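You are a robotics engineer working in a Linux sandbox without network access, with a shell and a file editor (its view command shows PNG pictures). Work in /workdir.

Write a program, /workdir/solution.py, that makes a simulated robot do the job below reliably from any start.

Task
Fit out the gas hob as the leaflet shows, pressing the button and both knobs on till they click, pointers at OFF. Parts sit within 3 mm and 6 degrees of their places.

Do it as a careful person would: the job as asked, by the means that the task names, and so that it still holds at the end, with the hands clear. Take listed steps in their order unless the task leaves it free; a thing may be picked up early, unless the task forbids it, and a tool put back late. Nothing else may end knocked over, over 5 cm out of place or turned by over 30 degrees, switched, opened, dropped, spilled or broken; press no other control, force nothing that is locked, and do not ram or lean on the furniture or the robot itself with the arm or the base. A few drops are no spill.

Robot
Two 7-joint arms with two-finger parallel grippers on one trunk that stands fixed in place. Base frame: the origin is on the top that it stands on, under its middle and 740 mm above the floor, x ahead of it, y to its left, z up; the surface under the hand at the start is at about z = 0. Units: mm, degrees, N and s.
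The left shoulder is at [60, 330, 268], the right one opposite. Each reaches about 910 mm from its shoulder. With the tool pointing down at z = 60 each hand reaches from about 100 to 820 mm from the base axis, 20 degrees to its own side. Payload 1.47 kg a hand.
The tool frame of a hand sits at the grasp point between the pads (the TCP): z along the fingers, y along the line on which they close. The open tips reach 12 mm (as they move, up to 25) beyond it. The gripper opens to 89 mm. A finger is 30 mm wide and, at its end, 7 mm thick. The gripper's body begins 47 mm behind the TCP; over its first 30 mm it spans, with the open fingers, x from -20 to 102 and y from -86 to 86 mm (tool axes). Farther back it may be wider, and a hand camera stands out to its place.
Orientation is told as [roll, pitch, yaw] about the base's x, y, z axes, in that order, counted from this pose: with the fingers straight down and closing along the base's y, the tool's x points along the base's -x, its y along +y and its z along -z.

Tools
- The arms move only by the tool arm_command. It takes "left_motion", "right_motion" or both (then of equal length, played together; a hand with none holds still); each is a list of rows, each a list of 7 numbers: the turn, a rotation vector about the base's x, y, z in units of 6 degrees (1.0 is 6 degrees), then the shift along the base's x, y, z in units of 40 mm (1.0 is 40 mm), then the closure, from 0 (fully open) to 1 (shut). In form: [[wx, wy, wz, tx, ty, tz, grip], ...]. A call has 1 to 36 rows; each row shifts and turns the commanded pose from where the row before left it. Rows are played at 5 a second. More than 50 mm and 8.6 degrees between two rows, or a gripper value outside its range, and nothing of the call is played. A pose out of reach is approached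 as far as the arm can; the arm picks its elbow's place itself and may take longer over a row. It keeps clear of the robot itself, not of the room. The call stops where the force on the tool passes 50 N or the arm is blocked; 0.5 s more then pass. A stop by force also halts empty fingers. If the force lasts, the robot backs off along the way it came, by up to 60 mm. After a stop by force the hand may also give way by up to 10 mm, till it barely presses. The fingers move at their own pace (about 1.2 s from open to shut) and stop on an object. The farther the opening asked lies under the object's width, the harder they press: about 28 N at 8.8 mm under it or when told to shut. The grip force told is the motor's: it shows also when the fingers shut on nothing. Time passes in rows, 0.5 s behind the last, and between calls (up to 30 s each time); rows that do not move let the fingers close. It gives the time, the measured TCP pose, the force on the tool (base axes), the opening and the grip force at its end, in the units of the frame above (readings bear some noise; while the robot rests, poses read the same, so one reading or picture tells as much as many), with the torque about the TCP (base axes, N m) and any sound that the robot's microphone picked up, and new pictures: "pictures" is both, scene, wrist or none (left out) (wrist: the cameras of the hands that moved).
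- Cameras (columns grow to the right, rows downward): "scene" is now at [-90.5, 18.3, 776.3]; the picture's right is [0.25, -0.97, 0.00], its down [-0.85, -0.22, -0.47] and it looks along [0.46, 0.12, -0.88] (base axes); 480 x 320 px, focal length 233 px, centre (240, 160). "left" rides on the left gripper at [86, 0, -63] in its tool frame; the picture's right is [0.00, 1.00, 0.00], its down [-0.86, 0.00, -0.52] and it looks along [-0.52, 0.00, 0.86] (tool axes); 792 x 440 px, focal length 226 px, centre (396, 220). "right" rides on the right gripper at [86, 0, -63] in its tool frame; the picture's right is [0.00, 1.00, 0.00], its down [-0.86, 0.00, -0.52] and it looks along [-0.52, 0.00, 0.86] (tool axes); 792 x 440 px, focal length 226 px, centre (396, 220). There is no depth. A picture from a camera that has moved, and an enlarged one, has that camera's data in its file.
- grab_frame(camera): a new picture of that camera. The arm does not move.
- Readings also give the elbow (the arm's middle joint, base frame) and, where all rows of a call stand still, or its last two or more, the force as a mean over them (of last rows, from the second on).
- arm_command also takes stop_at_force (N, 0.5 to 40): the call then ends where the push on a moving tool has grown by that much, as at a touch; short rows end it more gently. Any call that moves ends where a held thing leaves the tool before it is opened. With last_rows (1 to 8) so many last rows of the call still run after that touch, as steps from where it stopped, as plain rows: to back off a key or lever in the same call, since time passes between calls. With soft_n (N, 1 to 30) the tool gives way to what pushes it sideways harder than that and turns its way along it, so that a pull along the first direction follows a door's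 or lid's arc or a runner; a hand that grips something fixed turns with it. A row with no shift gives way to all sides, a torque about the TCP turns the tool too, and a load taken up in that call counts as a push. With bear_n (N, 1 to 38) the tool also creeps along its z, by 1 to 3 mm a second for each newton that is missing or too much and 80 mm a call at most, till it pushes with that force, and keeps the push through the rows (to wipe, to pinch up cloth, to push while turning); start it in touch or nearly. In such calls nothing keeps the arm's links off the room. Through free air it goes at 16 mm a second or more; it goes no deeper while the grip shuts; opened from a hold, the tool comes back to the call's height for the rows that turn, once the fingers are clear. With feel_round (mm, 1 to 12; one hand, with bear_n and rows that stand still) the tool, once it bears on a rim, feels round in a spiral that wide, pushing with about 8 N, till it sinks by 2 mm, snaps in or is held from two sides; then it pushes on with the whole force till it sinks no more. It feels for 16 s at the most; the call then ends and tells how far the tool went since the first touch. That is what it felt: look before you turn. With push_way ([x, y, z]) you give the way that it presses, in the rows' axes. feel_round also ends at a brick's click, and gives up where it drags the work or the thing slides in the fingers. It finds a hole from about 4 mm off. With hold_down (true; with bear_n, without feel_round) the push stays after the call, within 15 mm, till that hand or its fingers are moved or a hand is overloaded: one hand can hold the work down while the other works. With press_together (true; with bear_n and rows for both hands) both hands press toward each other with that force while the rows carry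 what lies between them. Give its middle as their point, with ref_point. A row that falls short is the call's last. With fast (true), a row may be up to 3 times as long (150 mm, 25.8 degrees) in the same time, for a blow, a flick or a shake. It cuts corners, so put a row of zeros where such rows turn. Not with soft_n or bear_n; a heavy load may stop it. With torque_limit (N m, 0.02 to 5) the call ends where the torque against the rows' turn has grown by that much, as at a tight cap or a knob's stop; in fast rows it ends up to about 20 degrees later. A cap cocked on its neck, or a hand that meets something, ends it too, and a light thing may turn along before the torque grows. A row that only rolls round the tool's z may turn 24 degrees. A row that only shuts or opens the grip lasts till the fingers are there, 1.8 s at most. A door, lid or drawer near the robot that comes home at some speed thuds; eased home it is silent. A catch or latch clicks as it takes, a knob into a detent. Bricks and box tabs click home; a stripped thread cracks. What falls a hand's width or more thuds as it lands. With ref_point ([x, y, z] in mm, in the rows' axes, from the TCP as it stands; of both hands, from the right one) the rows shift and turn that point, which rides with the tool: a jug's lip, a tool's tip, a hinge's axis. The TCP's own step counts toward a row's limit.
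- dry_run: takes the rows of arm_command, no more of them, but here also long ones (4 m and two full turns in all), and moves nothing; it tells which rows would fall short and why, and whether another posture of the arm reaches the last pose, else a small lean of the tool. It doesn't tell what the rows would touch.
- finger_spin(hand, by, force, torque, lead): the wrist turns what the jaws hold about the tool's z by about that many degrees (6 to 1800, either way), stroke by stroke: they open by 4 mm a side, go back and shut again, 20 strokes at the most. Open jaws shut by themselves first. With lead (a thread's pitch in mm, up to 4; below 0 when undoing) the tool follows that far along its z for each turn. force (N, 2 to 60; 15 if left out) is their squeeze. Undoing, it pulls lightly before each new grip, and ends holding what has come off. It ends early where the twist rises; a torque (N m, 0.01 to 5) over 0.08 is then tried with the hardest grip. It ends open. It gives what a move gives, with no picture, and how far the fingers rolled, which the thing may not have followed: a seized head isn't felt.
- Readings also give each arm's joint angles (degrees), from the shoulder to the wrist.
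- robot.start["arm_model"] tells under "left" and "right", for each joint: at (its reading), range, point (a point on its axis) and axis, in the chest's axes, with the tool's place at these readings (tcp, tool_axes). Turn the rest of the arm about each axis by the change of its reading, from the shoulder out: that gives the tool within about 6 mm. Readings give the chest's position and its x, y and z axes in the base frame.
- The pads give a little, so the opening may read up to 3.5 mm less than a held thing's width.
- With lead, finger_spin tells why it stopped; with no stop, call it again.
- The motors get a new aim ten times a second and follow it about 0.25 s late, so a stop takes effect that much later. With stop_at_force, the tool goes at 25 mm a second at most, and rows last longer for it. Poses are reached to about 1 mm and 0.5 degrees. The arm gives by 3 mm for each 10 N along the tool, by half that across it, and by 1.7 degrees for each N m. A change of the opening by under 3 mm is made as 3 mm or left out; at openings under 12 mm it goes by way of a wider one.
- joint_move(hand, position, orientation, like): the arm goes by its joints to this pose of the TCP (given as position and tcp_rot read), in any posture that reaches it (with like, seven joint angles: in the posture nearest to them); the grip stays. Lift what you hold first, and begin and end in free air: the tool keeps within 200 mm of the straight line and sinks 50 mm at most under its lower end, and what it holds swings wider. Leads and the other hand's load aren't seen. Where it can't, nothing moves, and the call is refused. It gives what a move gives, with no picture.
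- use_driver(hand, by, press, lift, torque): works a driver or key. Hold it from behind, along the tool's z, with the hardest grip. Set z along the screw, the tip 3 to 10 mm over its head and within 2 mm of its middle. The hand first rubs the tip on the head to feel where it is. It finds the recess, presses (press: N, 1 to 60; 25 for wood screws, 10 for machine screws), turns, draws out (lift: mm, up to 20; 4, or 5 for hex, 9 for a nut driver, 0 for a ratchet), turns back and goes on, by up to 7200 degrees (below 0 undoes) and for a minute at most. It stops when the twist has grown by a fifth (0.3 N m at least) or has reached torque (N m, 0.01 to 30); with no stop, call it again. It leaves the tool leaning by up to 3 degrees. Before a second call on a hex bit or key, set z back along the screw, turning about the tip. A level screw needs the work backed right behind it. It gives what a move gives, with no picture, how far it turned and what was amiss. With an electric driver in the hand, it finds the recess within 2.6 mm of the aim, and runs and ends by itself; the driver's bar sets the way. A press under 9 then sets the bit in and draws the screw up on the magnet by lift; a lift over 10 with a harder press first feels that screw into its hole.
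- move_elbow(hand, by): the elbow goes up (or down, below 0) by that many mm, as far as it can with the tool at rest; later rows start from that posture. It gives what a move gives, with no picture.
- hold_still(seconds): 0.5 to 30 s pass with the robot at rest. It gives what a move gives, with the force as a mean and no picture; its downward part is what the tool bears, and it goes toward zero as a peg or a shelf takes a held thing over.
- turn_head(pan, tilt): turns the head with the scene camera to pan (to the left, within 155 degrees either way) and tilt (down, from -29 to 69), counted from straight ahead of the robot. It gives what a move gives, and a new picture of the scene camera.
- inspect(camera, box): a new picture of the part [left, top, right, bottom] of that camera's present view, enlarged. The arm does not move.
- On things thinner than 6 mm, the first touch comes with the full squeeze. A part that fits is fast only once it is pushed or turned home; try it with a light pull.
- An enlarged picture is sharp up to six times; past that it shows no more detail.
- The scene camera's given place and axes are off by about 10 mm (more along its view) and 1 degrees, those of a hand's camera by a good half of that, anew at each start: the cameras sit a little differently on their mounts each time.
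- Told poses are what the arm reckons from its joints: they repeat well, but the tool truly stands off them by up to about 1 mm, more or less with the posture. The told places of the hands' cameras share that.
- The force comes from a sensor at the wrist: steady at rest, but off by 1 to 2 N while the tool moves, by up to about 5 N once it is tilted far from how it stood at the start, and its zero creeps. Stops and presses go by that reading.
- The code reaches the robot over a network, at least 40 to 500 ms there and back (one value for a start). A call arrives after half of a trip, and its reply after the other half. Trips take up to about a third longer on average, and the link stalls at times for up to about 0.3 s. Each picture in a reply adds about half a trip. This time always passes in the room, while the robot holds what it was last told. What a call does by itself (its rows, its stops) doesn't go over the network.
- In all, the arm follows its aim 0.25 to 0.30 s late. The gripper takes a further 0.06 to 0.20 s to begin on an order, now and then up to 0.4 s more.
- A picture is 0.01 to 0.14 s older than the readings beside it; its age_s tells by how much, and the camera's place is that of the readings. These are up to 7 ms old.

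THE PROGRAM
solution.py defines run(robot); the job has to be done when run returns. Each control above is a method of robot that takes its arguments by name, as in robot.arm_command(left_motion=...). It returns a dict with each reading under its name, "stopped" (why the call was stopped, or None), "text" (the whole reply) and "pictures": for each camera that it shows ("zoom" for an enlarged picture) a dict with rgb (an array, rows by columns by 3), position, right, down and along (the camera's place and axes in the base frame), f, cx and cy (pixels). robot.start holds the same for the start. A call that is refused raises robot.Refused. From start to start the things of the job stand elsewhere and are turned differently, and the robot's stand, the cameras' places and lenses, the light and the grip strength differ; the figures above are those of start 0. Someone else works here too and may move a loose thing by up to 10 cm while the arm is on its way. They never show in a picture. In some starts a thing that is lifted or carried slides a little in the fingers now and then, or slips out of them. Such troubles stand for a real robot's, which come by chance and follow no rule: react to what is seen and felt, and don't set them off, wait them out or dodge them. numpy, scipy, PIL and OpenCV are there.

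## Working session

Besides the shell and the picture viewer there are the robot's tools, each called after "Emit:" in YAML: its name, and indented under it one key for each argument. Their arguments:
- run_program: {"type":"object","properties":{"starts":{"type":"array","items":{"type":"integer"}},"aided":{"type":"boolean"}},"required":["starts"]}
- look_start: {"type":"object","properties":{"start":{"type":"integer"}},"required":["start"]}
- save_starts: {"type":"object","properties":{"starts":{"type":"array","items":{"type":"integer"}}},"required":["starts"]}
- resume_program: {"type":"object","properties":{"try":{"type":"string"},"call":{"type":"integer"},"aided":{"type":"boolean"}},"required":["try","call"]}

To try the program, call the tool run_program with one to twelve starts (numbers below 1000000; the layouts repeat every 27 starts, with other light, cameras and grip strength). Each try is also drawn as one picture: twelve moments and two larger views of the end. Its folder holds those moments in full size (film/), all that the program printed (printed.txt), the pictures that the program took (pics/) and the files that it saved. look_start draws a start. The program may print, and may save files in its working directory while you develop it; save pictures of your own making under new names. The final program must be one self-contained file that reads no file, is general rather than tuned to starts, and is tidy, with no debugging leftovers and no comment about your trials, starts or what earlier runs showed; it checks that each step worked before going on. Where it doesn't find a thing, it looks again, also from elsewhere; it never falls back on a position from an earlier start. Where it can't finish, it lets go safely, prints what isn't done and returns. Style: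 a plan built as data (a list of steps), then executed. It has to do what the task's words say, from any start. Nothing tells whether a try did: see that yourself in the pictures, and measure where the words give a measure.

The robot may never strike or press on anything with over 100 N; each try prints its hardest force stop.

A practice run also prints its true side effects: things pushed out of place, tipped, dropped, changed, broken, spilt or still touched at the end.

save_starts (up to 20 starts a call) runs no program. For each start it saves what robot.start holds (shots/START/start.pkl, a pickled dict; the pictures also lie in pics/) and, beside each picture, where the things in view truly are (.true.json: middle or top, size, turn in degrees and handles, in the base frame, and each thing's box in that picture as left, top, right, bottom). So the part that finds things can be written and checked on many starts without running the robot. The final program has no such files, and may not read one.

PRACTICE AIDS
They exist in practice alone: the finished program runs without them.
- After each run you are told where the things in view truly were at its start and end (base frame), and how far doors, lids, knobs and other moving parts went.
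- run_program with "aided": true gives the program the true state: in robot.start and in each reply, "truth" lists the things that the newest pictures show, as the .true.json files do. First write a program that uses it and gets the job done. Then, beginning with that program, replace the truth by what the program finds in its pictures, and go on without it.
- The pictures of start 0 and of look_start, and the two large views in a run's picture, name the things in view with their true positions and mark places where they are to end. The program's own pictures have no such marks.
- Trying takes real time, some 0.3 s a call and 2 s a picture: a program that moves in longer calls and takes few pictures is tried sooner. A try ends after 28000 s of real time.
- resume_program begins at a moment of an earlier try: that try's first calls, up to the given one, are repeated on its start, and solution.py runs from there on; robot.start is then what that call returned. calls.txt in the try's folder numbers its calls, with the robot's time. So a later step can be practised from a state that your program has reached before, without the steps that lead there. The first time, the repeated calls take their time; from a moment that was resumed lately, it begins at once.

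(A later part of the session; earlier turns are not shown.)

```bash
cd /workdir && cat src/b_arm.py src/c_choose.py
```

```text
# ----------------------------------------------------------------------------------------------------
# The robot's shape and kinematics

FULL_OPENING = 88.7
JOINT_AXES = (Z, Y, Z, Y, Z, Y, Z)

# Spheres (x, y, z, radius) that cover the right arm's links; the left arm is its mirror image.
LINK_SPHERES = (
    [(0, 0, -70, 48), (0, -8, 0, 52)],
    [(0, 72, -10, 54), (0, 72, 45, 54), (0, 72, 100, 52), (0, 10, 105, 48), (0, 0, 160, 45)],
    [(0, 0, 215, 45), (15, 0, 260, 46), (52, 30, 293, 45), (52, -25, 293, 45)],
    [(0, -75, 0, 45), (-35, -80, 45, 40), (-75, -70, 95, 42), (-77, 0, 100, 46), (-77, 0, 160, 45),
     (-77, 0, 215, 45)],
    [(0, -45, -85, 35), (0, -75, -45, 30), (0, -60, 0, 42)],
    [(0, 25, 0, 48), (0, -20, 0, 45), (-70, 0, -5, 52), (-76, 0, 55, 42)],
)
COLUMN_SPHERES = [(0, 0, -255, 60), (0, 0, -200, 50), (0, 0, -140, 48), (-80, 0, -235, 28)]
MAST_SPHERES = [(0, 0, 25, 58), (0, 0, 70, 58), (40, 0, 105, 28), (-50, 0, 100, 45), (-135, 0, 800, 80),
                *beads((-15, 0, 130), (-160, 0, 720), 34, 14)]


def tip_reach(opening):
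    """How far the fingertips reach beyond the TCP."""
    return math.sqrt(55 ** 2 - (opening / 2 - 9) ** 2) - 30.04


def hand_spheres(opening):
    tip, half = tip_reach(opening), opening / 2
    spheres = [(0, 0, -150, 42), (0, -14, -115, 40), (0, 14, -115, 40), (-42, 0, -118, 20),
               (-42, 0, -95, 19), (90, 0, -73, 21), (68, 0, -92, 12), (50, 0, -103, 12)]
    spheres += beads((0, -30, -70), (0, 30, -70), 27, 3)
    for side in (1, -1):
        spheres += [(0, side * (half + 8), tip - 55, 15), (0, side * (half + 28), tip - 72, 15),
                    (0, side * (half + 14), tip - 88, 14)]
        spheres += beads((0, side * (half + 7), tip - 16), (0, side * (half + 7), tip - 40), 9, 3)
        for x in (-11, 0, 11):
            spheres += beads((x, side * (half + 3.5), tip - 4), (x, side * (half + 3.5), tip - 40), 4.2, 4)
    return np.array(spheres, float)


def part_spheres(kind):
    """Spheres that cover a part, in its own frame."""
    if kind is not SUPPORT:
        points = np.vstack([ring(kind.radius - 8, kind.height / 2, 8), [0, 0, kind.height / 2]])
        return np.c_[points, np.full(len(points), kind.height / 2)]
    side = np.array(beads((SUPPORT_LEG, -SUPPORT_LEG, 36), (SUPPORT_LEG, 50, 36), 10, 6)
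                    + [(SUPPORT_LEG, SUPPORT_LEG, 6, 6)])
    return np.vstack([np.c_[side[:, :3] @ turn(Z, angle).T, side[:, 3]] for angle in (0, 90, 180, 270)])


class Arm:
    """Kinematics of one arm, read from the robot's own model. Postures come in arrays, one a row."""

    def __init__(self, start, side):
        model = start["arm_model"][side]
        self.mirror = np.array([1, 1 if side == "right" else -1, 1, 1])
        self.low, self.high = np.array(model["range"], float).T
        self.signs, points = np.ones(7), []
        rotation, shift = np.eye(3), np.array(start["chest position"], float)
        for joint, (point, axis) in enumerate(zip(np.array(model["point"]), np.array(model["axis"]))):
            points.append(rotation @ point + shift)
            self.signs[joint] = np.sign((rotation @ axis)[JOINT_AXES[joint]])
            back = rotation_by(-model["at"][joint] * unit(axis))
            rotation, shift = rotation @ back, rotation @ (point - back @ point) + shift
        in_plane = np.array([1.0, 0.0, 1.0])
        self.shoulder = points[0]
        self.upper, self.fore = (points[3] - points[0]) * in_plane, (points[4] - points[3]) * in_plane
        self.hand = (rotation @ model["tcp"] + shift - points[4]) * in_plane
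        self.mount = np.round(rotation @ np.array(model["tool_axes"]).T)
        self.column = np.array(COLUMN_SPHERES, float) + [*self.shoulder, 0]

    def frames(self, postures):
        """Rotations and origins of the seven links; the last one is the tool."""
        angles = np.atleast_2d(postures) * self.signs
        rotations = list(itertools.accumulate(
            (turn(axis, angles[:, joint]) for joint, axis in enumerate(JOINT_AXES)), np.matmul))
        rotations[6] = rotations[6] @ self.mount
        shoulder = np.tile(self.shoulder, (len(angles), 1))
        elbow = shoulder + rotations[2] @ self.upper
        wrist = elbow + rotations[3] @ self.fore
        return rotations, [shoulder] * 3 + [elbow, wrist, wrist, wrist + rotations[5] @ self.hand]

    def tool_pose(self, posture):
        rotations, origins = self.frames(posture)
        return make_pose(origins[6][0], rotations[6][0])

    def spheres(self, postures, on_tool):
        """Centres and radii of the spheres on the links and the tool, and the link of each."""
        groups = [np.array(group, float) * self.mirror for group in LINK_SPHERES] + [on_tool]
        centres = [origin[:, None] + group[:, :3] @ rotation.transpose(0, 2, 1)
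                   for group, rotation, origin in zip(groups, *self.frames(postures))]
        links = np.repeat(np.arange(7), [len(group) for group in groups])
        return np.concatenate(centres, 1), np.vstack(groups)[:, 3], links

    def slack(self, postures):
        """Degrees left to the nearest joint limit."""
        return np.minimum(postures - self.low, self.high - postures).min(-1)

    def awkwardness(self, postures):
        """A cost that favours postures in one upright plane, well inside the limits and not stretched."""
        twists = np.abs(postures[:, [2, 4]])
        return (0.2 * twists.sum(1) + 0.4 * np.minimum(twists, 180 - twists).sum(1)
                + 0.05 * np.abs(postures[:, 6]) + 3 * np.maximum(15 - self.slack(postures), 0)
                + 2 * np.maximum(45 - postures[:, 3], 0))

    def solve(self, pose, swivel_step=15.0):
        """Postures that reach a tool pose, for each way in which the wrist can swivel round the tool."""
        position, rotation = pose[:3, 3], pose[:3, :3]
        along, outward = rotation[:, 2], (position - self.shoulder) * [1, 1, 0]
        radial = unit(np.cross(along, np.cross(outward, UP)))
        swivel = np.radians(np.arange(-180, 180, swivel_step))[:, None]
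        x6 = np.cos(swivel) * radial + np.sin(swivel) * np.cross(along, radial)
        y6 = np.cross(along, x6)
        link6 = np.stack([x6, y6, np.tile(along, (len(x6), 1))], -1)
        to_wrist = position - link6 @ self.hand - self.shoulder
        way, upper, fore = unit(to_wrist), norm(self.upper), norm(self.fore)
        offset = math.atan2(self.upper[0], self.upper[2]) - math.atan2(self.fore[0], self.fore[2])
        with np.errstate(invalid="ignore", divide="ignore"):
            q4 = np.arccos((norm(to_wrist) ** 2 - upper ** 2 - fore ** 2) / (2 * upper * fore)) + offset
            unbend = turn(Y, -np.degrees(q4))
            local = unit(unbend @ self.upper + self.fore)
            share = (way * y6).sum(1)
            across = y6 - share[:, None] * way
            cosine = local[:, 2] * share / (local[:, 0] * norm(across))
            sine, across = np.sqrt(1 - cosine ** 2), unit(across)
        postures = []
        for elbow, flip in itertools.product((1, -1), repeat=2):
            side = cosine[:, None] * across + elbow * sine[:, None] * np.cross(way, across)
            x4, z4 = local[:, :1] * way + local[:, 2:] * side, local[:, 2:] * way - local[:, :1] * side
            link4 = np.stack([x4, np.cross(z4, x4), z4], -1)
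            link3, wrist = link4 @ unbend, link4.transpose(0, 2, 1) @ link6
            roll = link6.transpose(0, 2, 1) @ rotation @ self.mount.T
            postures.append(np.stack([
                np.arctan2(flip * link3[:, 1, 2], flip * link3[:, 0, 2]),
                flip * np.arccos(np.clip(link3[:, 2, 2], -1, 1)),
                np.arctan2(flip * link3[:, 2, 1], -flip * link3[:, 2, 0]), q4,
                np.arctan2(-wrist[:, 0, 1], wrist[:, 1, 1]), np.arctan2(-wrist[:, 2, 0], wrist[:, 2, 2]),
                np.arctan2(roll[:, 1, 0], roll[:, 0, 0])], 1))
        postures = np.degrees(np.concatenate(postures)) * self.signs
        postures = postures[np.isfinite(postures).all(1)]
        return postures[self.slack(postures) > 3]

    def shifted(self, postures, shift, steps=5):
        """Postures along a straight shift of the tool with the least joint motion: (steps + 1, n, 7)."""
        trail = [np.atleast_2d(postures)]
        rotations, origins = self.frames(postures)
        start, heading = origins[6], rotations[6]
        for step in range(1, steps + 1):
            now = trail[-1]
            for _ in range(2):
                rotations, origins = self.frames(now)
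                axes = [rotations[j][:, :, JOINT_AXES[j]] for j in range(6)] + [rotations[5][:, :, Z]]
                jacobian = np.stack([sign * np.c_[np.cross(axis, origins[6] - origin) / 300, axis]
                                     for sign, axis, origin in zip(self.signs, axes, origins)], -1)
                error = np.c_[(start + shift * step / steps - origins[6]) / 300,
                              np.cross(rotations[6], heading, axis=1).sum(2) / 2]
                normal = jacobian @ jacobian.transpose(0, 2, 1) + 1e-5 * np.eye(6)
                change = jacobian.transpose(0, 2, 1) @ np.linalg.solve(normal, error[..., None])
                now = now + np.degrees(change[..., 0])
            trail.append(now)
        return np.array(trail)


# ----------------------------------------------------------------------------------------------------
# Clearance and routes

LINK_MARGIN = 10.0      # links keep this much more distance than the hand does
ARM_MARGIN, MAST_MARGIN = 27.0, 4.0     # the robot may stop this far from itself
TRAVEL_ROOM = np.array([12.0, 5.0])     # toward things, and toward the robot itself
LEAST_ROOM = 2.0
JOINT_WEIGHTS = np.array([1.0, 1.0, 0.8, 0.8, 0.6, 0.6, 0.3])


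@dataclass
class Descent:
    pose: np.ndarray        # of the tool at the bottom
    hover: np.ndarray       # posture at the top
    height: float
    cost: float


@dataclass
class Space:
    """The room that an arm has, with the spheres `on_tool` at its tool."""
    arm: Arm
    on_tool: np.ndarray
    blocks: list
    others: np.ndarray              # spheres of the other arm
    failed: list                    # hovering postures from which the way down proved blocked
    load_up: np.ndarray = None      # the direction in the tool's frame that is to stay vertical

    def to_things(self, centres, radii):
        """Distance of each sphere from the things. The bench top is known best and counts as farther."""
        heights = centres[..., 2] - radii
        gaps, all_radii = 3 * heights, np.broadcast_to(radii, heights.shape)
        for block in self.blocks:
            near = heights < block.top + 40
            gaps[near] = np.minimum(gaps[near], block.distance(centres[near]) - all_radii[near])
        return gaps

    def tool_clearance(self, pose):
        return self.to_things(apply(pose, self.on_tool[:, :3]), self.on_tool[:, 3]).min()

    def clearance(self, postures):
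        """The room left in each posture: toward things, and toward the robot itself."""
        centres, radii, links = self.arm.spheres(postures, self.on_tool)
        things = (self.to_things(centres, radii) - LINK_MARGIN * (links < 6))[:, links > 1].min(1)
        fixed = np.vstack([self.others + [0, 0, 0, ARM_MARGIN], self.arm.column + [0, 0, 0, ARM_MARGIN],
                           np.add(MAST_SPHERES, [0, 0, 0, MAST_MARGIN])])
        moving = links > 1
        gaps = (cdist(centres[:, moving].reshape(-1, 3), fixed[:, :3]) - fixed[:, 3]).min(1)
        robot = (gaps.reshape(len(centres), -1) - radii[moving]).min(1)
        inner, outer = links < 2, links > 3
        between = norm(centres[:, inner, None] - centres[:, None, outer])
        own = (between - radii[inner, None] - radii[outer]).min((1, 2))
        return things, np.minimum(robot, own - ARM_MARGIN)

    def descent(self, pose, height, near=None, squeeze=0.0):
        """The best way to come straight down on a tool pose from that high above it, or None.

        The arm may come nearer to the robot's body than its margins say by `squeeze`.
        """
        room = min(self.tool_clearance(raised(pose, up)) for up in (0, 15, 40))
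        postures = self.arm.solve(pose) if room > LEAST_ROOM else []
        if not len(postures):
            return None

        def effort(candidates):
            detour = 0 if near is None else 0.5 * norm((candidates - near) * JOINT_WEIGHTS)
            return self.arm.awkwardness(candidates) + detour

        postures = postures[np.argsort(effort(postures))[:24]]
        things, robot = self.clearance(postures)
        postures = postures[np.minimum(things, robot + squeeze) > LEAST_ROOM][:8]
        if not len(postures):
            return None
        trail = self.arm.shifted(postures, height * UP, 4)
        things, robot = np.reshape(self.clearance(trail.reshape(-1, 7)), (2, *trail.shape[:2])).min(1)
        slack = self.arm.slack(trail).min(0)
        miss = norm(self.arm.frames(trail[-1])[1][6] - raised(pose, height)[:3, 3])
        costs = (effort(postures) + np.abs(np.diff(trail, axis=0)).max((0, 2))
                 + 5 * np.maximum(14 - things, 0) + 4 * np.maximum(14 - robot, 0))
        costs[(np.minimum(things, robot + squeeze) < LEAST_ROOM) | (slack < 2.5) | (miss > 1)] = np.inf
        for posture in self.failed:
            costs += 15 * np.maximum(30 - norm((trail[-1] - posture) * JOINT_WEIGHTS), 0)
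        best = np.argmin(costs)
        return Descent(pose, trail[-1, best], height, costs[best]) if costs[best] < 400 else None

    def leaning(self, postures):
        """How far a held part leans in each posture."""
        if self.load_up is None:
            return np.zeros(len(postures))
        return np.degrees(np.arccos(np.clip((self.arm.frames(postures)[0][6] @ self.load_up)[:, 2], -1, 1)))

    def levelled(self, posture, lowest):
        """The nearest posture in which the tool, or its load, hangs plumb at least that high."""
        pose = self.arm.tool_pose(posture)
        up = pose[:3, :3] @ (-UP if self.load_up is None else self.load_up)
        axis = unit(np.cross(up, UP)) * math.degrees(math.acos(np.clip(up[2], -1, 1)))
        position = [*pose[:2, 3], max(pose[2, 3], lowest)]
        found = self.arm.solve(make_pose(position, rotation_by(axis) @ pose[:3, :3]))
        return found[np.argmin(norm((found - posture) * JOINT_WEIGHTS))] if len(found) else posture


class RouteSearch:
    """Grows a tree of free straight joint moves from both ends of a route until the two trees meet."""

    def __init__(self, space, start, goal, refused):
        self.space, self.ends, self.refused = space, np.array([start, goal]), refused
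        self.end_room = np.minimum(np.array(space.clearance(self.ends)) - 1.5, TRAVEL_ROOM[:, None])
        self.most_lean = 18.0

    def free(self, postures):
        """Near an end of the route, as little room will do as that end has."""
        near_end = cdist(postures * JOINT_WEIGHTS, self.ends * JOINT_WEIGHTS) < 12
        needed = np.where(near_end, self.end_room[:, None], TRAVEL_ROOM[:, None, None]).min(2)
        free = (self.space.clearance(postures) > needed).all(0) & (self.space.leaning(postures) < self.most_lean)
        for posture in self.refused:
            free &= near_end.any(1) | (norm((postures - posture) * JOINT_WEIGHTS) > 12)
        return free

    def advance(self, start, end):
        """The share of a straight move that is free."""
        shares = np.linspace(0, 1, 2 + int(norm((end - start) * JOINT_WEIGHTS) / 1.5))
        for first in range(1, len(shares), 20):
            free = self.free(start + shares[first:first + 20, None] * (end - start))
            if not free.all():
                return shares[max(first + np.argmin(free) - 4, 0)]
        return 1.0

    def grow(self, tree, toward):
        """Extend a tree, kept as a list of chains from its root. Gives the chain that got there, if any."""
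        chain = min(tree, key=lambda chain: norm((chain[-1] - toward) * JOINT_WEIGHTS))
        share = self.advance(chain[-1], toward)
        if share > 0:
            tree.append(chain + [chain[-1] + share * (toward - chain[-1])])
        return tree[-1] if share == 1 else None

    def straightened(self, route):
        kept = [0]
        while kept[-1] < len(route) - 1:
            kept.append(next(i for i in range(len(route) - 1, kept[-1], -1)
                             if i == kept[-1] + 1 or self.advance(route[kept[-1]], route[i]) == 1))
        return [route[i] for i in kept]

    def run(self, random):
        start, goal = self.ends
        if self.advance(start, goal) == 1:
            return [start, goal]
        lowest = min(self.space.arm.tool_pose(end)[2, 3] for end in self.ends)
        trees = [[start]], [[goal]]
        for attempt in range(900):
            spread, self.most_lean = min(6 + attempt / 4, 70), 18 + max(attempt - 60, 0) / 4
            guess = start + random.uniform(0, 1) * (goal - start) + random.normal(0, spread, 7)
            if attempt % 2 or self.space.load_up is not None:
                guess = self.space.levelled(guess, lowest + random.uniform(0, 5 * spread))
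            if self.space.arm.slack(guess) < 3 or not self.free(guess[None])[0]:
                continue
            side = random.integers(2)
            self.grow(trees[side], guess)
            if self.grow(trees[1 - side], trees[side][-1][-1]):
                return self.straightened(trees[0][-1] + trees[1][-1][-2::-1])
        raise Setback("no free route for the arm")


# ----------------------------------------------------------------------------------------------------
# Choosing grips

OPEN_TO_TAKE, OPEN_TO_LEAVE = 16.0, 10.0    # beyond the part's width
PAD_HALF, TIP_GAP = 15.0, 2.3               # half a finger's width; how far its corners keep off the floor
# The hand's pitch and how far off the pads' middle the part sits, from the plainest grip on.
STYLES = ((0, 0), (0, 8), (0, -8), (12, 6), (-12, -6), (12, -8), (-12, 8), (24, 6), (-24, -6), (24, -8),
          (-24, 8), (33, 6), (-33, -9), (-33, 6), (42, 6), (-24, -11), (45, 10), (57, 10))
# From these grips the hand can swing through a right angle and still set the part down.
TIPPING_STYLES = ((57, 10), (-33, -10), (48, 10), (-42, -10))
SQUEEZES = (0, 6, 12, 18)


@dataclass(eq=False)
class Grip:
    """A way to hold a part: the tool's pose in the part's frame."""
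    kind: Kind
    tool: np.ndarray

    def turns(self, place, free):
        """Turns of the part about its axis that make no difference."""
        if tip_of(place) == ON_ITS_SIDE:
            return [0]
        free = free or not self.kind.period or tip_of(place) == UPSIDE_DOWN
        return range(0, 360, 15 if free else int(self.kind.period))

    def short_of(self, place):
        """The place, raised as far as the fingertips need to keep off the bench."""
        corners = [(x, 0, tip_reach(self.kind.width)) for x in (-PAD_HALF, PAD_HALF)]
        return raised(place, np.clip(TIP_GAP - apply(place @ self.tool, corners)[:, 2].min(), 0, 14))


def grips_for(kind, pitch, offset, tip=UPRIGHT):
    """The grips of one style on a part that lies that way up."""
    slant, outward = math.sin(math.radians(abs(pitch))), 0 if pitch > 0 else 180
    if kind is SUPPORT:
        yaws = [] if offset != 6 * np.sign(pitch) else [0, 180] if pitch == 0 else [outward]
        offset, depth, contact = 0, 0, [SUPPORT_HOLD + 8 * slant, 0, kind.tip_height + 2 * slant]
    elif tip == ON_ITS_SIDE:
        yaws, offset, depth = [outward, 180 - outward], offset / 3, 6
        contact = [kind.rim / 2, 0, kind.radius]
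    elif tip == UPSIDE_DOWN:
        yaws, depth, contact = [outward], 0, [0, 0, 0]
    else:
        yaws, depth, contact = range(0, 360, 15) if kind is KNOB else [0], 0, [0, 0, kind.tip_height]
    overhang = (PAD_HALF - offset * np.sign(pitch)) * slant + depth * math.cos(math.radians(pitch))
    contact[2] = max(contact[2], TIP_GAP + overhang)
    if tip != ON_ITS_SIDE and contact[2] > kind.height - (kind.rim if tip else 2) - 2:
        return []
    pads = np.array([-offset, 0, tip_reach(kind.width) - depth])
    rotations = [turn(Z, yaw) @ turn(Y, pitch) @ TOOL_DOWN for yaw in yaws]
    return [Grip(kind, inverse(kind.lying(tip=tip)) @ make_pose(contact - rotation @ pads, rotation))
            for rotation in rotations]


def frame_grips(pitch):
    """Grips on a pan support's frame, near a corner: they reach farther, but only serve to slide it."""
    rotation = turn(Y, pitch) @ TOOL_DOWN
    tips = [np.array([42, side * SUPPORT_LEG, 28]) for side in (1, -1)]
    return [Grip(SUPPORT, make_pose(tip - tip_reach(10) * rotation[:, 2], rotation)) for tip in tips]


@dataclass
class Move:
    """One hand takes a part with one grip and puts it on its seat, or on the bench for a better grip."""
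    hand: "Hand"
    part: Part
    grip: Grip
    onward: np.ndarray = None       # the place on the bench, if it is not for the seat yet
    slide: np.ndarray = None        # the shift along the bench, if it is not to be lifted


class Chooser:
    """Finds the hand and the grip for a part, and places on the bench for parts that need a new grip."""

    def __init__(self, bench, hands):
        self.bench, self.hands = bench, hands
        self.squeeze = 0.0

    def best_descent(self, hand, grip, place, opening, free=False, near=None):
        """The best descent on a part at `place`, among the turns that make no difference."""
        part = Part(grip.kind, place)
        space = hand.space(self.bench.obstacles(without=part), grip.kind.width + opening, parked=True)
        lowest = 2 * part.middle[2] - part.block.top
        height = max(self.bench.carrying_height() - lowest, 40.0)
        descents = [space.descent(place @ upright(0, 0, 0, angle) @ grip.tool, height, near, self.squeeze)
                    for angle in grip.turns(place, free)]
        return min(filter(None, descents), default=None, key=lambda descent: descent.cost)

    def taking(self, hand, grip, place, free=False, near=None):
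        return self.best_descent(hand, grip, place, OPEN_TO_TAKE, free, near)

    def leaving(self, hand, grip, place, free=False, near=None):
        return self.best_descent(hand, grip, grip.short_of(place), OPEN_TO_LEAVE, free, near)

    def fitting_ways(self, step):
        """Hands and grips, style by style, that can put the part on its seat, with the cost of each."""
        for pitch, offset in STYLES:
            if pitch == 0 or step.kind is SUPPORT:      # a slanted finger would foul a round part's seat
                ways = [(hand, grip, self.leaving(hand, grip, self.bench.seat(step)))
                        for hand in self.hands for grip in grips_for(step.kind, pitch, offset)]
                yield [(hand, grip, descent.cost) for hand, grip, descent in ways if descent]

    def taking_ways(self, part, styles):
        """Hands and grips that can take the part where it is: the best two of each style."""
        for style in styles:
            ways = [(hand, grip, self.taking(hand, grip, part.pose))
                    for hand in self.hands for grip in grips_for(part.kind, *style, tip_of(part.pose))]
            for hand, grip, _ in sorted((way for way in ways if way[2]), key=lambda way: way[2].cost)[:2]:
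                yield hand, grip

    def direct(self, ways, part):
        """The cheapest of these ways that also takes the part where it is, as (cost, move), or None."""
        if tip_of(part.pose) != UPRIGHT:
            return None
        options = [(cost, hand, grip, self.taking(hand, grip, part.pose)) for hand, grip, cost in ways]
        return min(((cost + descent.cost + 30 * hand.is_parked, Move(hand, part, grip))
                    for cost, hand, grip, descent in options if descent),
                   default=None, key=lambda option: option[0])

    def free_spots(self, part, hands):
        """Spots on the bench with room for the part and in easy reach of the hands, the nearest first."""
        spans = [np.arange(-half + 130, half - 130, 35.0) for half in self.bench.top_half]
        points = apply(self.bench.top, [(x, y, 0) for x in spans[0] for y in spans[1]])
        room = np.min([block.sideways(points) for block in self.bench.obstacles(without=part)], 0)
        for x, y in [(0, 0)] + [hand.arm.shoulder[:2] for hand in self.hands]:
            room = np.minimum(room, norm(points[:, :2] - [x, y]) - 110)
        room -= part.kind.radius * (1.42 if part.kind is SUPPORT else 1)
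        order = np.argsort(norm(points - part.middle) + 8 * np.maximum(60 - room, 0))
        return [points[i, :2] for i in order
                if room[i] > 15 and all(hand.reaches_well(points[i, :2]) for hand in hands)]

    def relay(self, ways, part):
        """A move that leaves the part upright where one of these ways leads on to the seat, or None."""
        finishers = {hand: grip for hand, grip, _ in sorted(ways, key=lambda way: -way[2])}
        for hand, grip in self.taking_ways(part, TIPPING_STYLES if tip_of(part.pose) else STYLES):
            for finisher in sorted(finishers, key=lambda finisher: finisher is not hand):
                for spot in self.free_spots(part, (hand, finisher))[:12]:
                    place = part.kind.lying(*spot)
                    if (self.leaving(hand, grip, place, free=True)
                            and self.taking(finisher, finishers[finisher], place, free=True)):
                        return Move(hand, part, grip, place)
        return None

    def lay_ready(self, part, tip):
        """A move that leaves a fallen part that way up, at a place where it can be tipped over, or None."""
        for hand, grip in self.taking_ways(part, STYLES if tip == tip_of(part.pose) else TIPPING_STYLES):
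            for spot in self.free_spots(part, [hand])[:8]:
                places = [part.kind.lying(*spot, tip, yaw)
                          for yaw in (range(0, 360, 30) if tip == ON_ITS_SIDE else [0])]
                options = [(self.leaving(hand, grip, place), place) for place in places]
                for _, place in sorted((option for option in options if option[0]), key=lambda o: o[0].cost):
                    if any(self.taking_ways(Part(part.kind, place), TIPPING_STYLES[:2])):
                        return Move(hand, part, grip, place)
        return None

    def slide(self, ways, part):
        """A move that slides a far pan support to where one of these ways can take it, or None."""
        outline = apply(part.pose, part_spheres(SUPPORT)[:, :3] * [1, 1, 0])
        blocks = self.bench.obstacles(without=part)
        for hand in self.hands:
            inward = unit((hand.arm.shoulder - part.pose[:3, 3]) * [1, 1, 0])
            shifts = [length * turn(Z, angle) @ inward for length in (50, 80, 110, 140)
                      for angle in (0, 15, -15, 30, -30, 45, -45, 60, -60)]
            shifts = [shift for shift in shifts if all(
                block.sideways(outline + shift * share).min() > 14
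                for block in blocks for share in (0.25, 0.5, 0.75, 1))]
            grips = [grip for pitch in (0, 12, 24, 33, 42, 50) for grip in frame_grips(pitch)
                     if self.taking(hand, grip, part.pose)]
            for grip, shift in itertools.product(grips[:2], shifts):
                there = Part(SUPPORT, make_pose(shift * 0.8) @ part.pose)
                self.bench.loose.remove(part)
                fine = self.direct(ways, there) and self.leaving(hand, grip, make_pose(shift) @ part.pose)
                self.bench.loose.append(part)
                if fine:
                    return Move(hand, part, grip, slide=shift)
        return None

    def detour(self, ways, part):
        """A move that brings the part nearer to being taken in one of these ways, or None."""
        if tip_of(part.pose) == UPSIDE_DOWN:
            return self.lay_ready(part, ON_ITS_SIDE) or self.lay_ready(part, UPSIDE_DOWN)
        if tip_of(part.pose) == ON_ITS_SIDE:
            return self.relay(ways, part) or self.lay_ready(part, ON_ITS_SIDE)
        return self.relay(ways, part) or (self.slide(ways, part) if part.kind is SUPPORT else None)

    def choose(self, step):
        """The next move toward this step, or None."""
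        parts = [part for part in self.bench.loose if part.kind is step.kind]
        for squeeze in SQUEEZES:
            self.squeeze, every_way = squeeze, []
            for ways in self.fitting_ways(step):
                every_way += ways
                options = list(filter(None, (self.direct(ways, part) for part in parts)))
                if options:
                    return min(options, key=lambda option: option[0])[1]
            for move in filter(None, (self.detour(every_way, part) for part in parts)):
                return move
        return None
```

```bash
cd /workdir && cat src/d_hand.py src/e_view.py
```

```text
# ----------------------------------------------------------------------------------------------------
# Moving the hands

PARKED = np.array([-155.0, -15, 0, 40, 0, -25, 0])      # upright over its own base, clear of all


class Rig:
    """The robot with its latest readings and its two hands, of which one works while the other waits."""

    def __init__(self, robot, bench):
        self.robot, self.bench, self.readings = robot, bench, robot.start
        self.clicks = 0
        self.random = np.random.default_rng(0)
        self.hands = [Hand(self, side) for side in ("left", "right")]

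    def call(self, control, **arguments):
        reply = getattr(self.robot, control)(**arguments)
        if "time_s" in reply:
            self.readings = reply
        self.clicks += any(sound in str(reply.get("heard")) for sound in ("snap", "click"))
        return reply

    def spheres(self):
        return np.vstack([hand.spheres(hand.posture) for hand in self.hands] + [MAST_SPHERES])


class Hand:
    def __init__(self, rig, side):
        self.rig, self.side, self.arm = rig, side, Arm(rig.robot.start, side)
        self.aim, self.closure = self.pose, 0.0     # as last commanded
        self.held = None                            # the Grip on the part that it carries
        self.is_parked = False
        self.failed = []                            # hovering postures that led to no grip
        self.refused = []                           # postures that the robot would not go to

    def reading(self, name):
        return np.array(self.rig.readings[f"{self.side}_{name}"], float)

    @property
    def other(self):
        return next(hand for hand in self.rig.hands if hand is not self)

    @property
    def posture(self):
        return self.reading("joint angles")

    @property
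    def pose(self):
        turned = Rotation.from_euler("xyz", self.reading("tcp_rot"), degrees=True)
        return make_pose(self.reading("position"), turned.as_matrix() @ TOOL_DOWN)

    @property
    def load(self):
        return Part(self.held.kind, self.pose @ inverse(self.held.tool))

    @property
    def opening(self):
        return float(np.clip(self.reading("grip_width"), 0, FULL_OPENING))

    def spheres(self, posture):
        centres, radii, _ = self.arm.spheres(posture, hand_spheres(self.opening))
        return np.vstack([np.c_[centres[0], radii], self.arm.column])

    def space(self, blocks, opening=None, parked=False):
        """The room that this arm has with the other one where it is, or else parked."""
        other = self.other.spheres(PARKED if parked else self.other.posture)
        on_tool = hand_spheres(self.opening if opening is None else opening)
        return Space(self.arm, on_tool, blocks, other, self.failed)

    def travel_space(self, goal):
        """On its way the hand keeps above all loose parts, wherever they may be."""
        bench = self.rig.bench
        space = self.space(bench.obstacles() + [Block(bench.top, (4000, 4000), 0, SUPPORT.height)])
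        if self.held:
            load = placed(part_spheres(self.held.kind), inverse(self.held.tool))
            space.on_tool = np.vstack([space.on_tool, load])
            up_now, up_then = self.pose[2, :3], self.arm.tool_pose(goal)[2, :3]
            space.load_up = up_then if up_now @ up_then > 0.97 else None
        return space

    def reaches_well(self, spot):
        return 260 < norm(spot - self.arm.shoulder[:2]) < 620 and spot[0] > 100

    def round_shoulder(self, azimuth, radius, height):
        """A tool pose that points down, its camera outermost. The azimuth counts toward its own side."""
        azimuth *= 1 if self.side == "left" else -1
        x, y = (self.arm.shoulder + turn(Z, azimuth) @ [radius, 0, 0])[:2]
        return make_pose([x, y, height], turn(Z, azimuth + 180) @ TOOL_DOWN)

    def posture_for(self, pose, room=20.0):
        """An easy posture for a pose in free air, or None."""
        postures = self.arm.solve(pose)
        if len(postures):
            space = self.space(self.rig.bench.obstacles(), parked=True)
            postures = postures[np.min(space.clearance(postures), 0) > room]
        return postures[np.argmin(self.arm.awkwardness(postures))] if len(postures) else None

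    def park(self):
        if not self.is_parked:
            self.follow_route(PARKED)
            self.is_parked = True

    def travel(self, goal):
        """Go to a posture through free air, with the other hand out of the way."""
        self.other.park()
        self.follow_route(goal)

    def try_travel(self, goal):
        try:
            self.travel(goal)
        except Setback:
            return False
        return True

    def follow_route(self, goal):
        self.is_parked = False
        for _ in range(8):
            route = RouteSearch(self.travel_space(goal), self.posture, goal, self.refused).run(self.rig.random)
            if all(self.follow_line(a, b) for a, b in zip(route, route[1:])):
                return
        raise Setback(f"the {self.side} arm does not get to its goal")

    def follow_line(self, start, end, stretch=50.0):
        """Move by the joints, in stretches so short that the arm keeps to the planned line."""
        postures = np.linspace(start, end, 1 + math.ceil(max(np.abs(end - start)[:6].max(), 1) / stretch))
        for before, posture in zip(postures, postures[1:]):
            pose = self.arm.tool_pose(posture)
            angles = Rotation.from_matrix(pose[:3, :3] @ TOOL_DOWN).as_euler("xyz", degrees=True)
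            try:
                reply = self.rig.call("joint_move", hand=self.side, position=pose[:3, 3].tolist(),
                                      orientation=angles.tolist(), like=posture.tolist())
            except self.rig.robot.Refused:
                if stretch > 10 and self.follow_line(before, posture, stretch / 2.5):
                    continue
                self.refused.append(posture)
                return False
            self.aim = self.pose if reply["stopped"] else pose
            self.check_load()
            if reply["stopped"]:
                self.refused.append(posture)
            elbow = self.arm.frames(posture)[1][3][0]
            if reply["stopped"] or norm(self.reading("elbow") - elbow) > 60:
                return False
        return True

    def rows_to(self, target, stride):
        shift = target[:3, 3] - self.aim[:3, 3]
        twist = Rotation.from_matrix(target[:3, :3] @ self.aim[:3, :3].T).as_rotvec(degrees=True)
        count = int(np.clip(math.ceil(max(norm(shift) / stride, norm(twist) / 5)), 1, 33))
        return [[*(twist / count / 6), *(shift / count / 40), self.closure]] * count

    def command(self, rows, **options):
        return self.rig.call("arm_command", **{f"{self.side}_motion": rows}, **options)

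    def still(self, count):
        return [[0.0] * 6 + [self.closure]] * count

    def glide(self, target, stride=20.0, **options):
        """Move the tool along a straight line. Tells whether it arrived."""
        start = self.aim[:3, 3]
        reply = self.command(self.rows_to(target, stride), **options)
        arrived = not reply["stopped"] and norm(self.pose[:3, 3] - target[:3, 3]) < 3
        if arrived:
            self.aim = target
        else:
            way = unit(target[:3, 3] - start)
            self.aim = make_pose(start + way * (way @ (self.pose[:3, 3] - start)), self.aim[:3, :3])
        self.check_load()
        return arrived

    def settle(self, target):
        """Glide to a pose, then take out the error that the arm's readings show. Tells whether it arrived."""
        if not self.glide(target, 5, stop_at_force=10):
            return False
        self.glide(target @ inverse(self.pose) @ target)
        return True

    def rise(self, height):
        """Go straight up until the TCP is that high."""
        if height > self.aim[2, 3] + 1:
            self.glide(raised(self.aim, height - self.aim[2, 3]))

    def set_opening(self, opening):
        if abs(1 - opening / FULL_OPENING - self.closure) > 0.005:
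            self.closure = float(np.clip(1 - opening / FULL_OPENING, 0, 1))
            self.command(self.still(1))

    def check_load(self):
        if self.held and ("left the tool" in str(self.rig.readings.get("stopped"))
                          or self.opening < min(self.held.kind.width - 5, self.held.kind.width * 0.7)):
            part, self.held = self.load, None
            self.rig.bench.note_fall(part.kind, part.pose)
            raise Setback(f"the {part.kind.name} slipped out of the fingers")


# ----------------------------------------------------------------------------------------------------
# Pictures

HAND_CAMERA = make_pose([86, 0, -63], turn(Y, -31.1) @ turn(Z, 90))     # in the tool's frame
GREY, GREEN, RED = np.array([[1 / 3, 1 / 3, 1 / 3], [-0.5, 1, -0.5], [1, -0.5, -0.5]], np.float32)
BENCH_GREEN = 0.14      # how much greener than grey the bench top is


def smoothed(picture):
    return cv2.GaussianBlur(np.asarray(picture["rgb"], np.float32), (0, 0), 0.7) + 8


class Camera:
    """What is learnt about one camera: its tint, and the shift and turn from its told place to the true one."""

    def __init__(self, picture):
        self.mount = np.zeros(6)
        colours = smoothed(picture).reshape(-1, 3)
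        colours = colours[colours @ GREY > 50]
        counts, levels = np.histogram(np.log(colours) @ GREEN, 100, (-0.15, 0.35))
        counts = gaussian_filter1d(counts.astype(float), 1.5)
        pairs = counts * np.interp(levels[:-1] + BENCH_GREEN, levels[:-1], counts, right=0)
        self.balance = np.array([1, math.exp(-levels[np.argmax(pairs)]), 1], np.float32)

    def correction(self, mount=None):
        mount = self.mount if mount is None else mount
        return make_pose(mount[:3], rotation_by(mount[3:]))


class View:
    """A picture, with the spheres (the robot's body) and the blocks that hide things in it."""

    def __init__(self, picture, camera, spheres):
        self.camera, self.colours = camera, smoothed(picture) * camera.balance
        self.size = np.array(self.colours.shape[1::-1])
        self.focal, self.centre = picture["f"], np.array([picture["cx"], picture["cy"]]) - 0.5
        axes = np.stack([picture["right"], picture["down"], picture["along"]], 1)
        self.told = make_pose(picture["position"], axes)
        self.spheres = spheres[norm(spheres[:, :3] - picture["position"]) > spheres[:, 3] + 4]
        grey, greenness = self.colours @ GREY, np.log(self.colours) @ GREEN / BENCH_GREEN
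        self.shade = grey / self.bench_level(grey, (greenness > 0.6) & (grey > 40))
        self.bench = np.clip(1.4 * greenness - 0.2, 0, 1) * np.clip(3 * self.shade - 1, 0, 1)
        self.free_depth = self.depth_map(self.spheres)

    def bench_level(self, grey, is_bench):
        """How bright the bench is round each pixel."""
        def spread(values):
            small = cv2.resize(values.astype(np.float32), tuple(self.size // 8), interpolation=cv2.INTER_AREA)
            return cv2.resize(cv2.GaussianBlur(small, (0, 0), self.focal / 60), tuple(self.size))
        overall = np.median(grey[is_bench] if is_bench.any() else grey)
        return (spread(grey * is_bench) + 0.01 * overall) / (spread(is_bench) + 0.01)

    def depth_map(self, spheres, margin=2.0):
        """For every fourth pixel, how far the sight is free of these spheres."""
        rays, centres = unit(self.rays(level_grid((0, 0), self.size, 4, 0)[..., :2])), spheres[:, :3] - self.eye
        along = rays @ centres.T
        met = (along > 0) & (norm(centres) ** 2 - along ** 2 < (spheres[:, 3] + margin) ** 2)
        return np.where(met, along, 1e4).min(-1).astype(np.float32)

    def pose(self, mount=None):
        return self.told @ self.camera.correction(mount)

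    @property
    def eye(self):
        return self.pose()[:3, 3]

    def rays(self, pixels):
        pose = self.pose()
        return (pixels - self.centre) / self.focal @ pose[:3, :2].T + pose[:3, 2]

    def project(self, points, mount=None):
        pose = self.pose(mount)
        local = (points - pose[:3, 3]) @ pose[:3, :3]
        return self.centre + self.focal * local[..., :2] / np.maximum(local[..., 2:], 1e-3)

    def scale(self, points):
        """Pixels to the millimetre at these points."""
        return self.focal / norm(points - self.eye)

    def detail(self, points):
        """The same on a level surface, in the direction in which it is foreshortened."""
        return self.scale(points) * unit(self.eye - points)[..., 2]

    def shows(self, points, blocks=()):
        pixels = self.project(points)
        shown = ((pixels >= 2) & (pixels < self.size - 3)).all(-1)
        shown &= sample(self.free_depth, pixels / 4, cv2.INTER_NEAREST) > norm(points - self.eye)
        for block in blocks:
            shown &= ~block.hides(points, self.eye)
        return shown

    def at(self, channel, points):
        return sample(channel, self.project(points))


def sample(channel, pixels, how=cv2.INTER_LINEAR):
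    grid = np.clip(pixels, -1e4, 1e4).astype(np.float32).reshape(len(pixels), -1, 2)
    values = cv2.remap(channel, grid, None, how, borderMode=cv2.BORDER_REPLICATE)
    return values.reshape(pixels.shape[:-1] + channel.shape[2:])


def level_grid(low, high, cell, z):
    """Points of a level grid; its first index runs along y and its second along x."""
    x, y = np.meshgrid(np.arange(low[0], high[0], cell), np.arange(low[1], high[1], cell))
    return np.stack([x, y, np.full(x.shape, float(z))], -1)


def find_bench_top(views):
    """The pose and the half sizes of the green bench top, whose far long edge runs along the wall, or None."""
    grid = level_grid((-1500, -1700), (1700, 1700), 10, 0)
    green = np.zeros(grid.shape[:2], bool)
    for view in views:
        near = norm(grid - view.eye) < 2.6 * view.eye[2]
        green |= near & view.shows(grid) & (view.at(view.bench, grid) > 0.7)
    green = cv2.morphologyEx(green.astype(np.uint8), cv2.MORPH_OPEN, np.ones((3, 3)))
    _, labels, stats, _ = cv2.connectedComponentsWithStats(green)
    points = grid[(green > 0) & (stats[labels, cv2.CC_STAT_AREA] > 150)]
    if len(points) < 2000:
        return None
    (x, y), sides, yaw = cv2.minAreaRect(points[:, :2].astype(np.float32))
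    yaw = wrap(yaw + (90 if sides[0] < sides[1] else 0) - 90, 180) + 90
    return upright(x, y, 0, yaw), np.array([max(sides), min(sides)]) / 2
```

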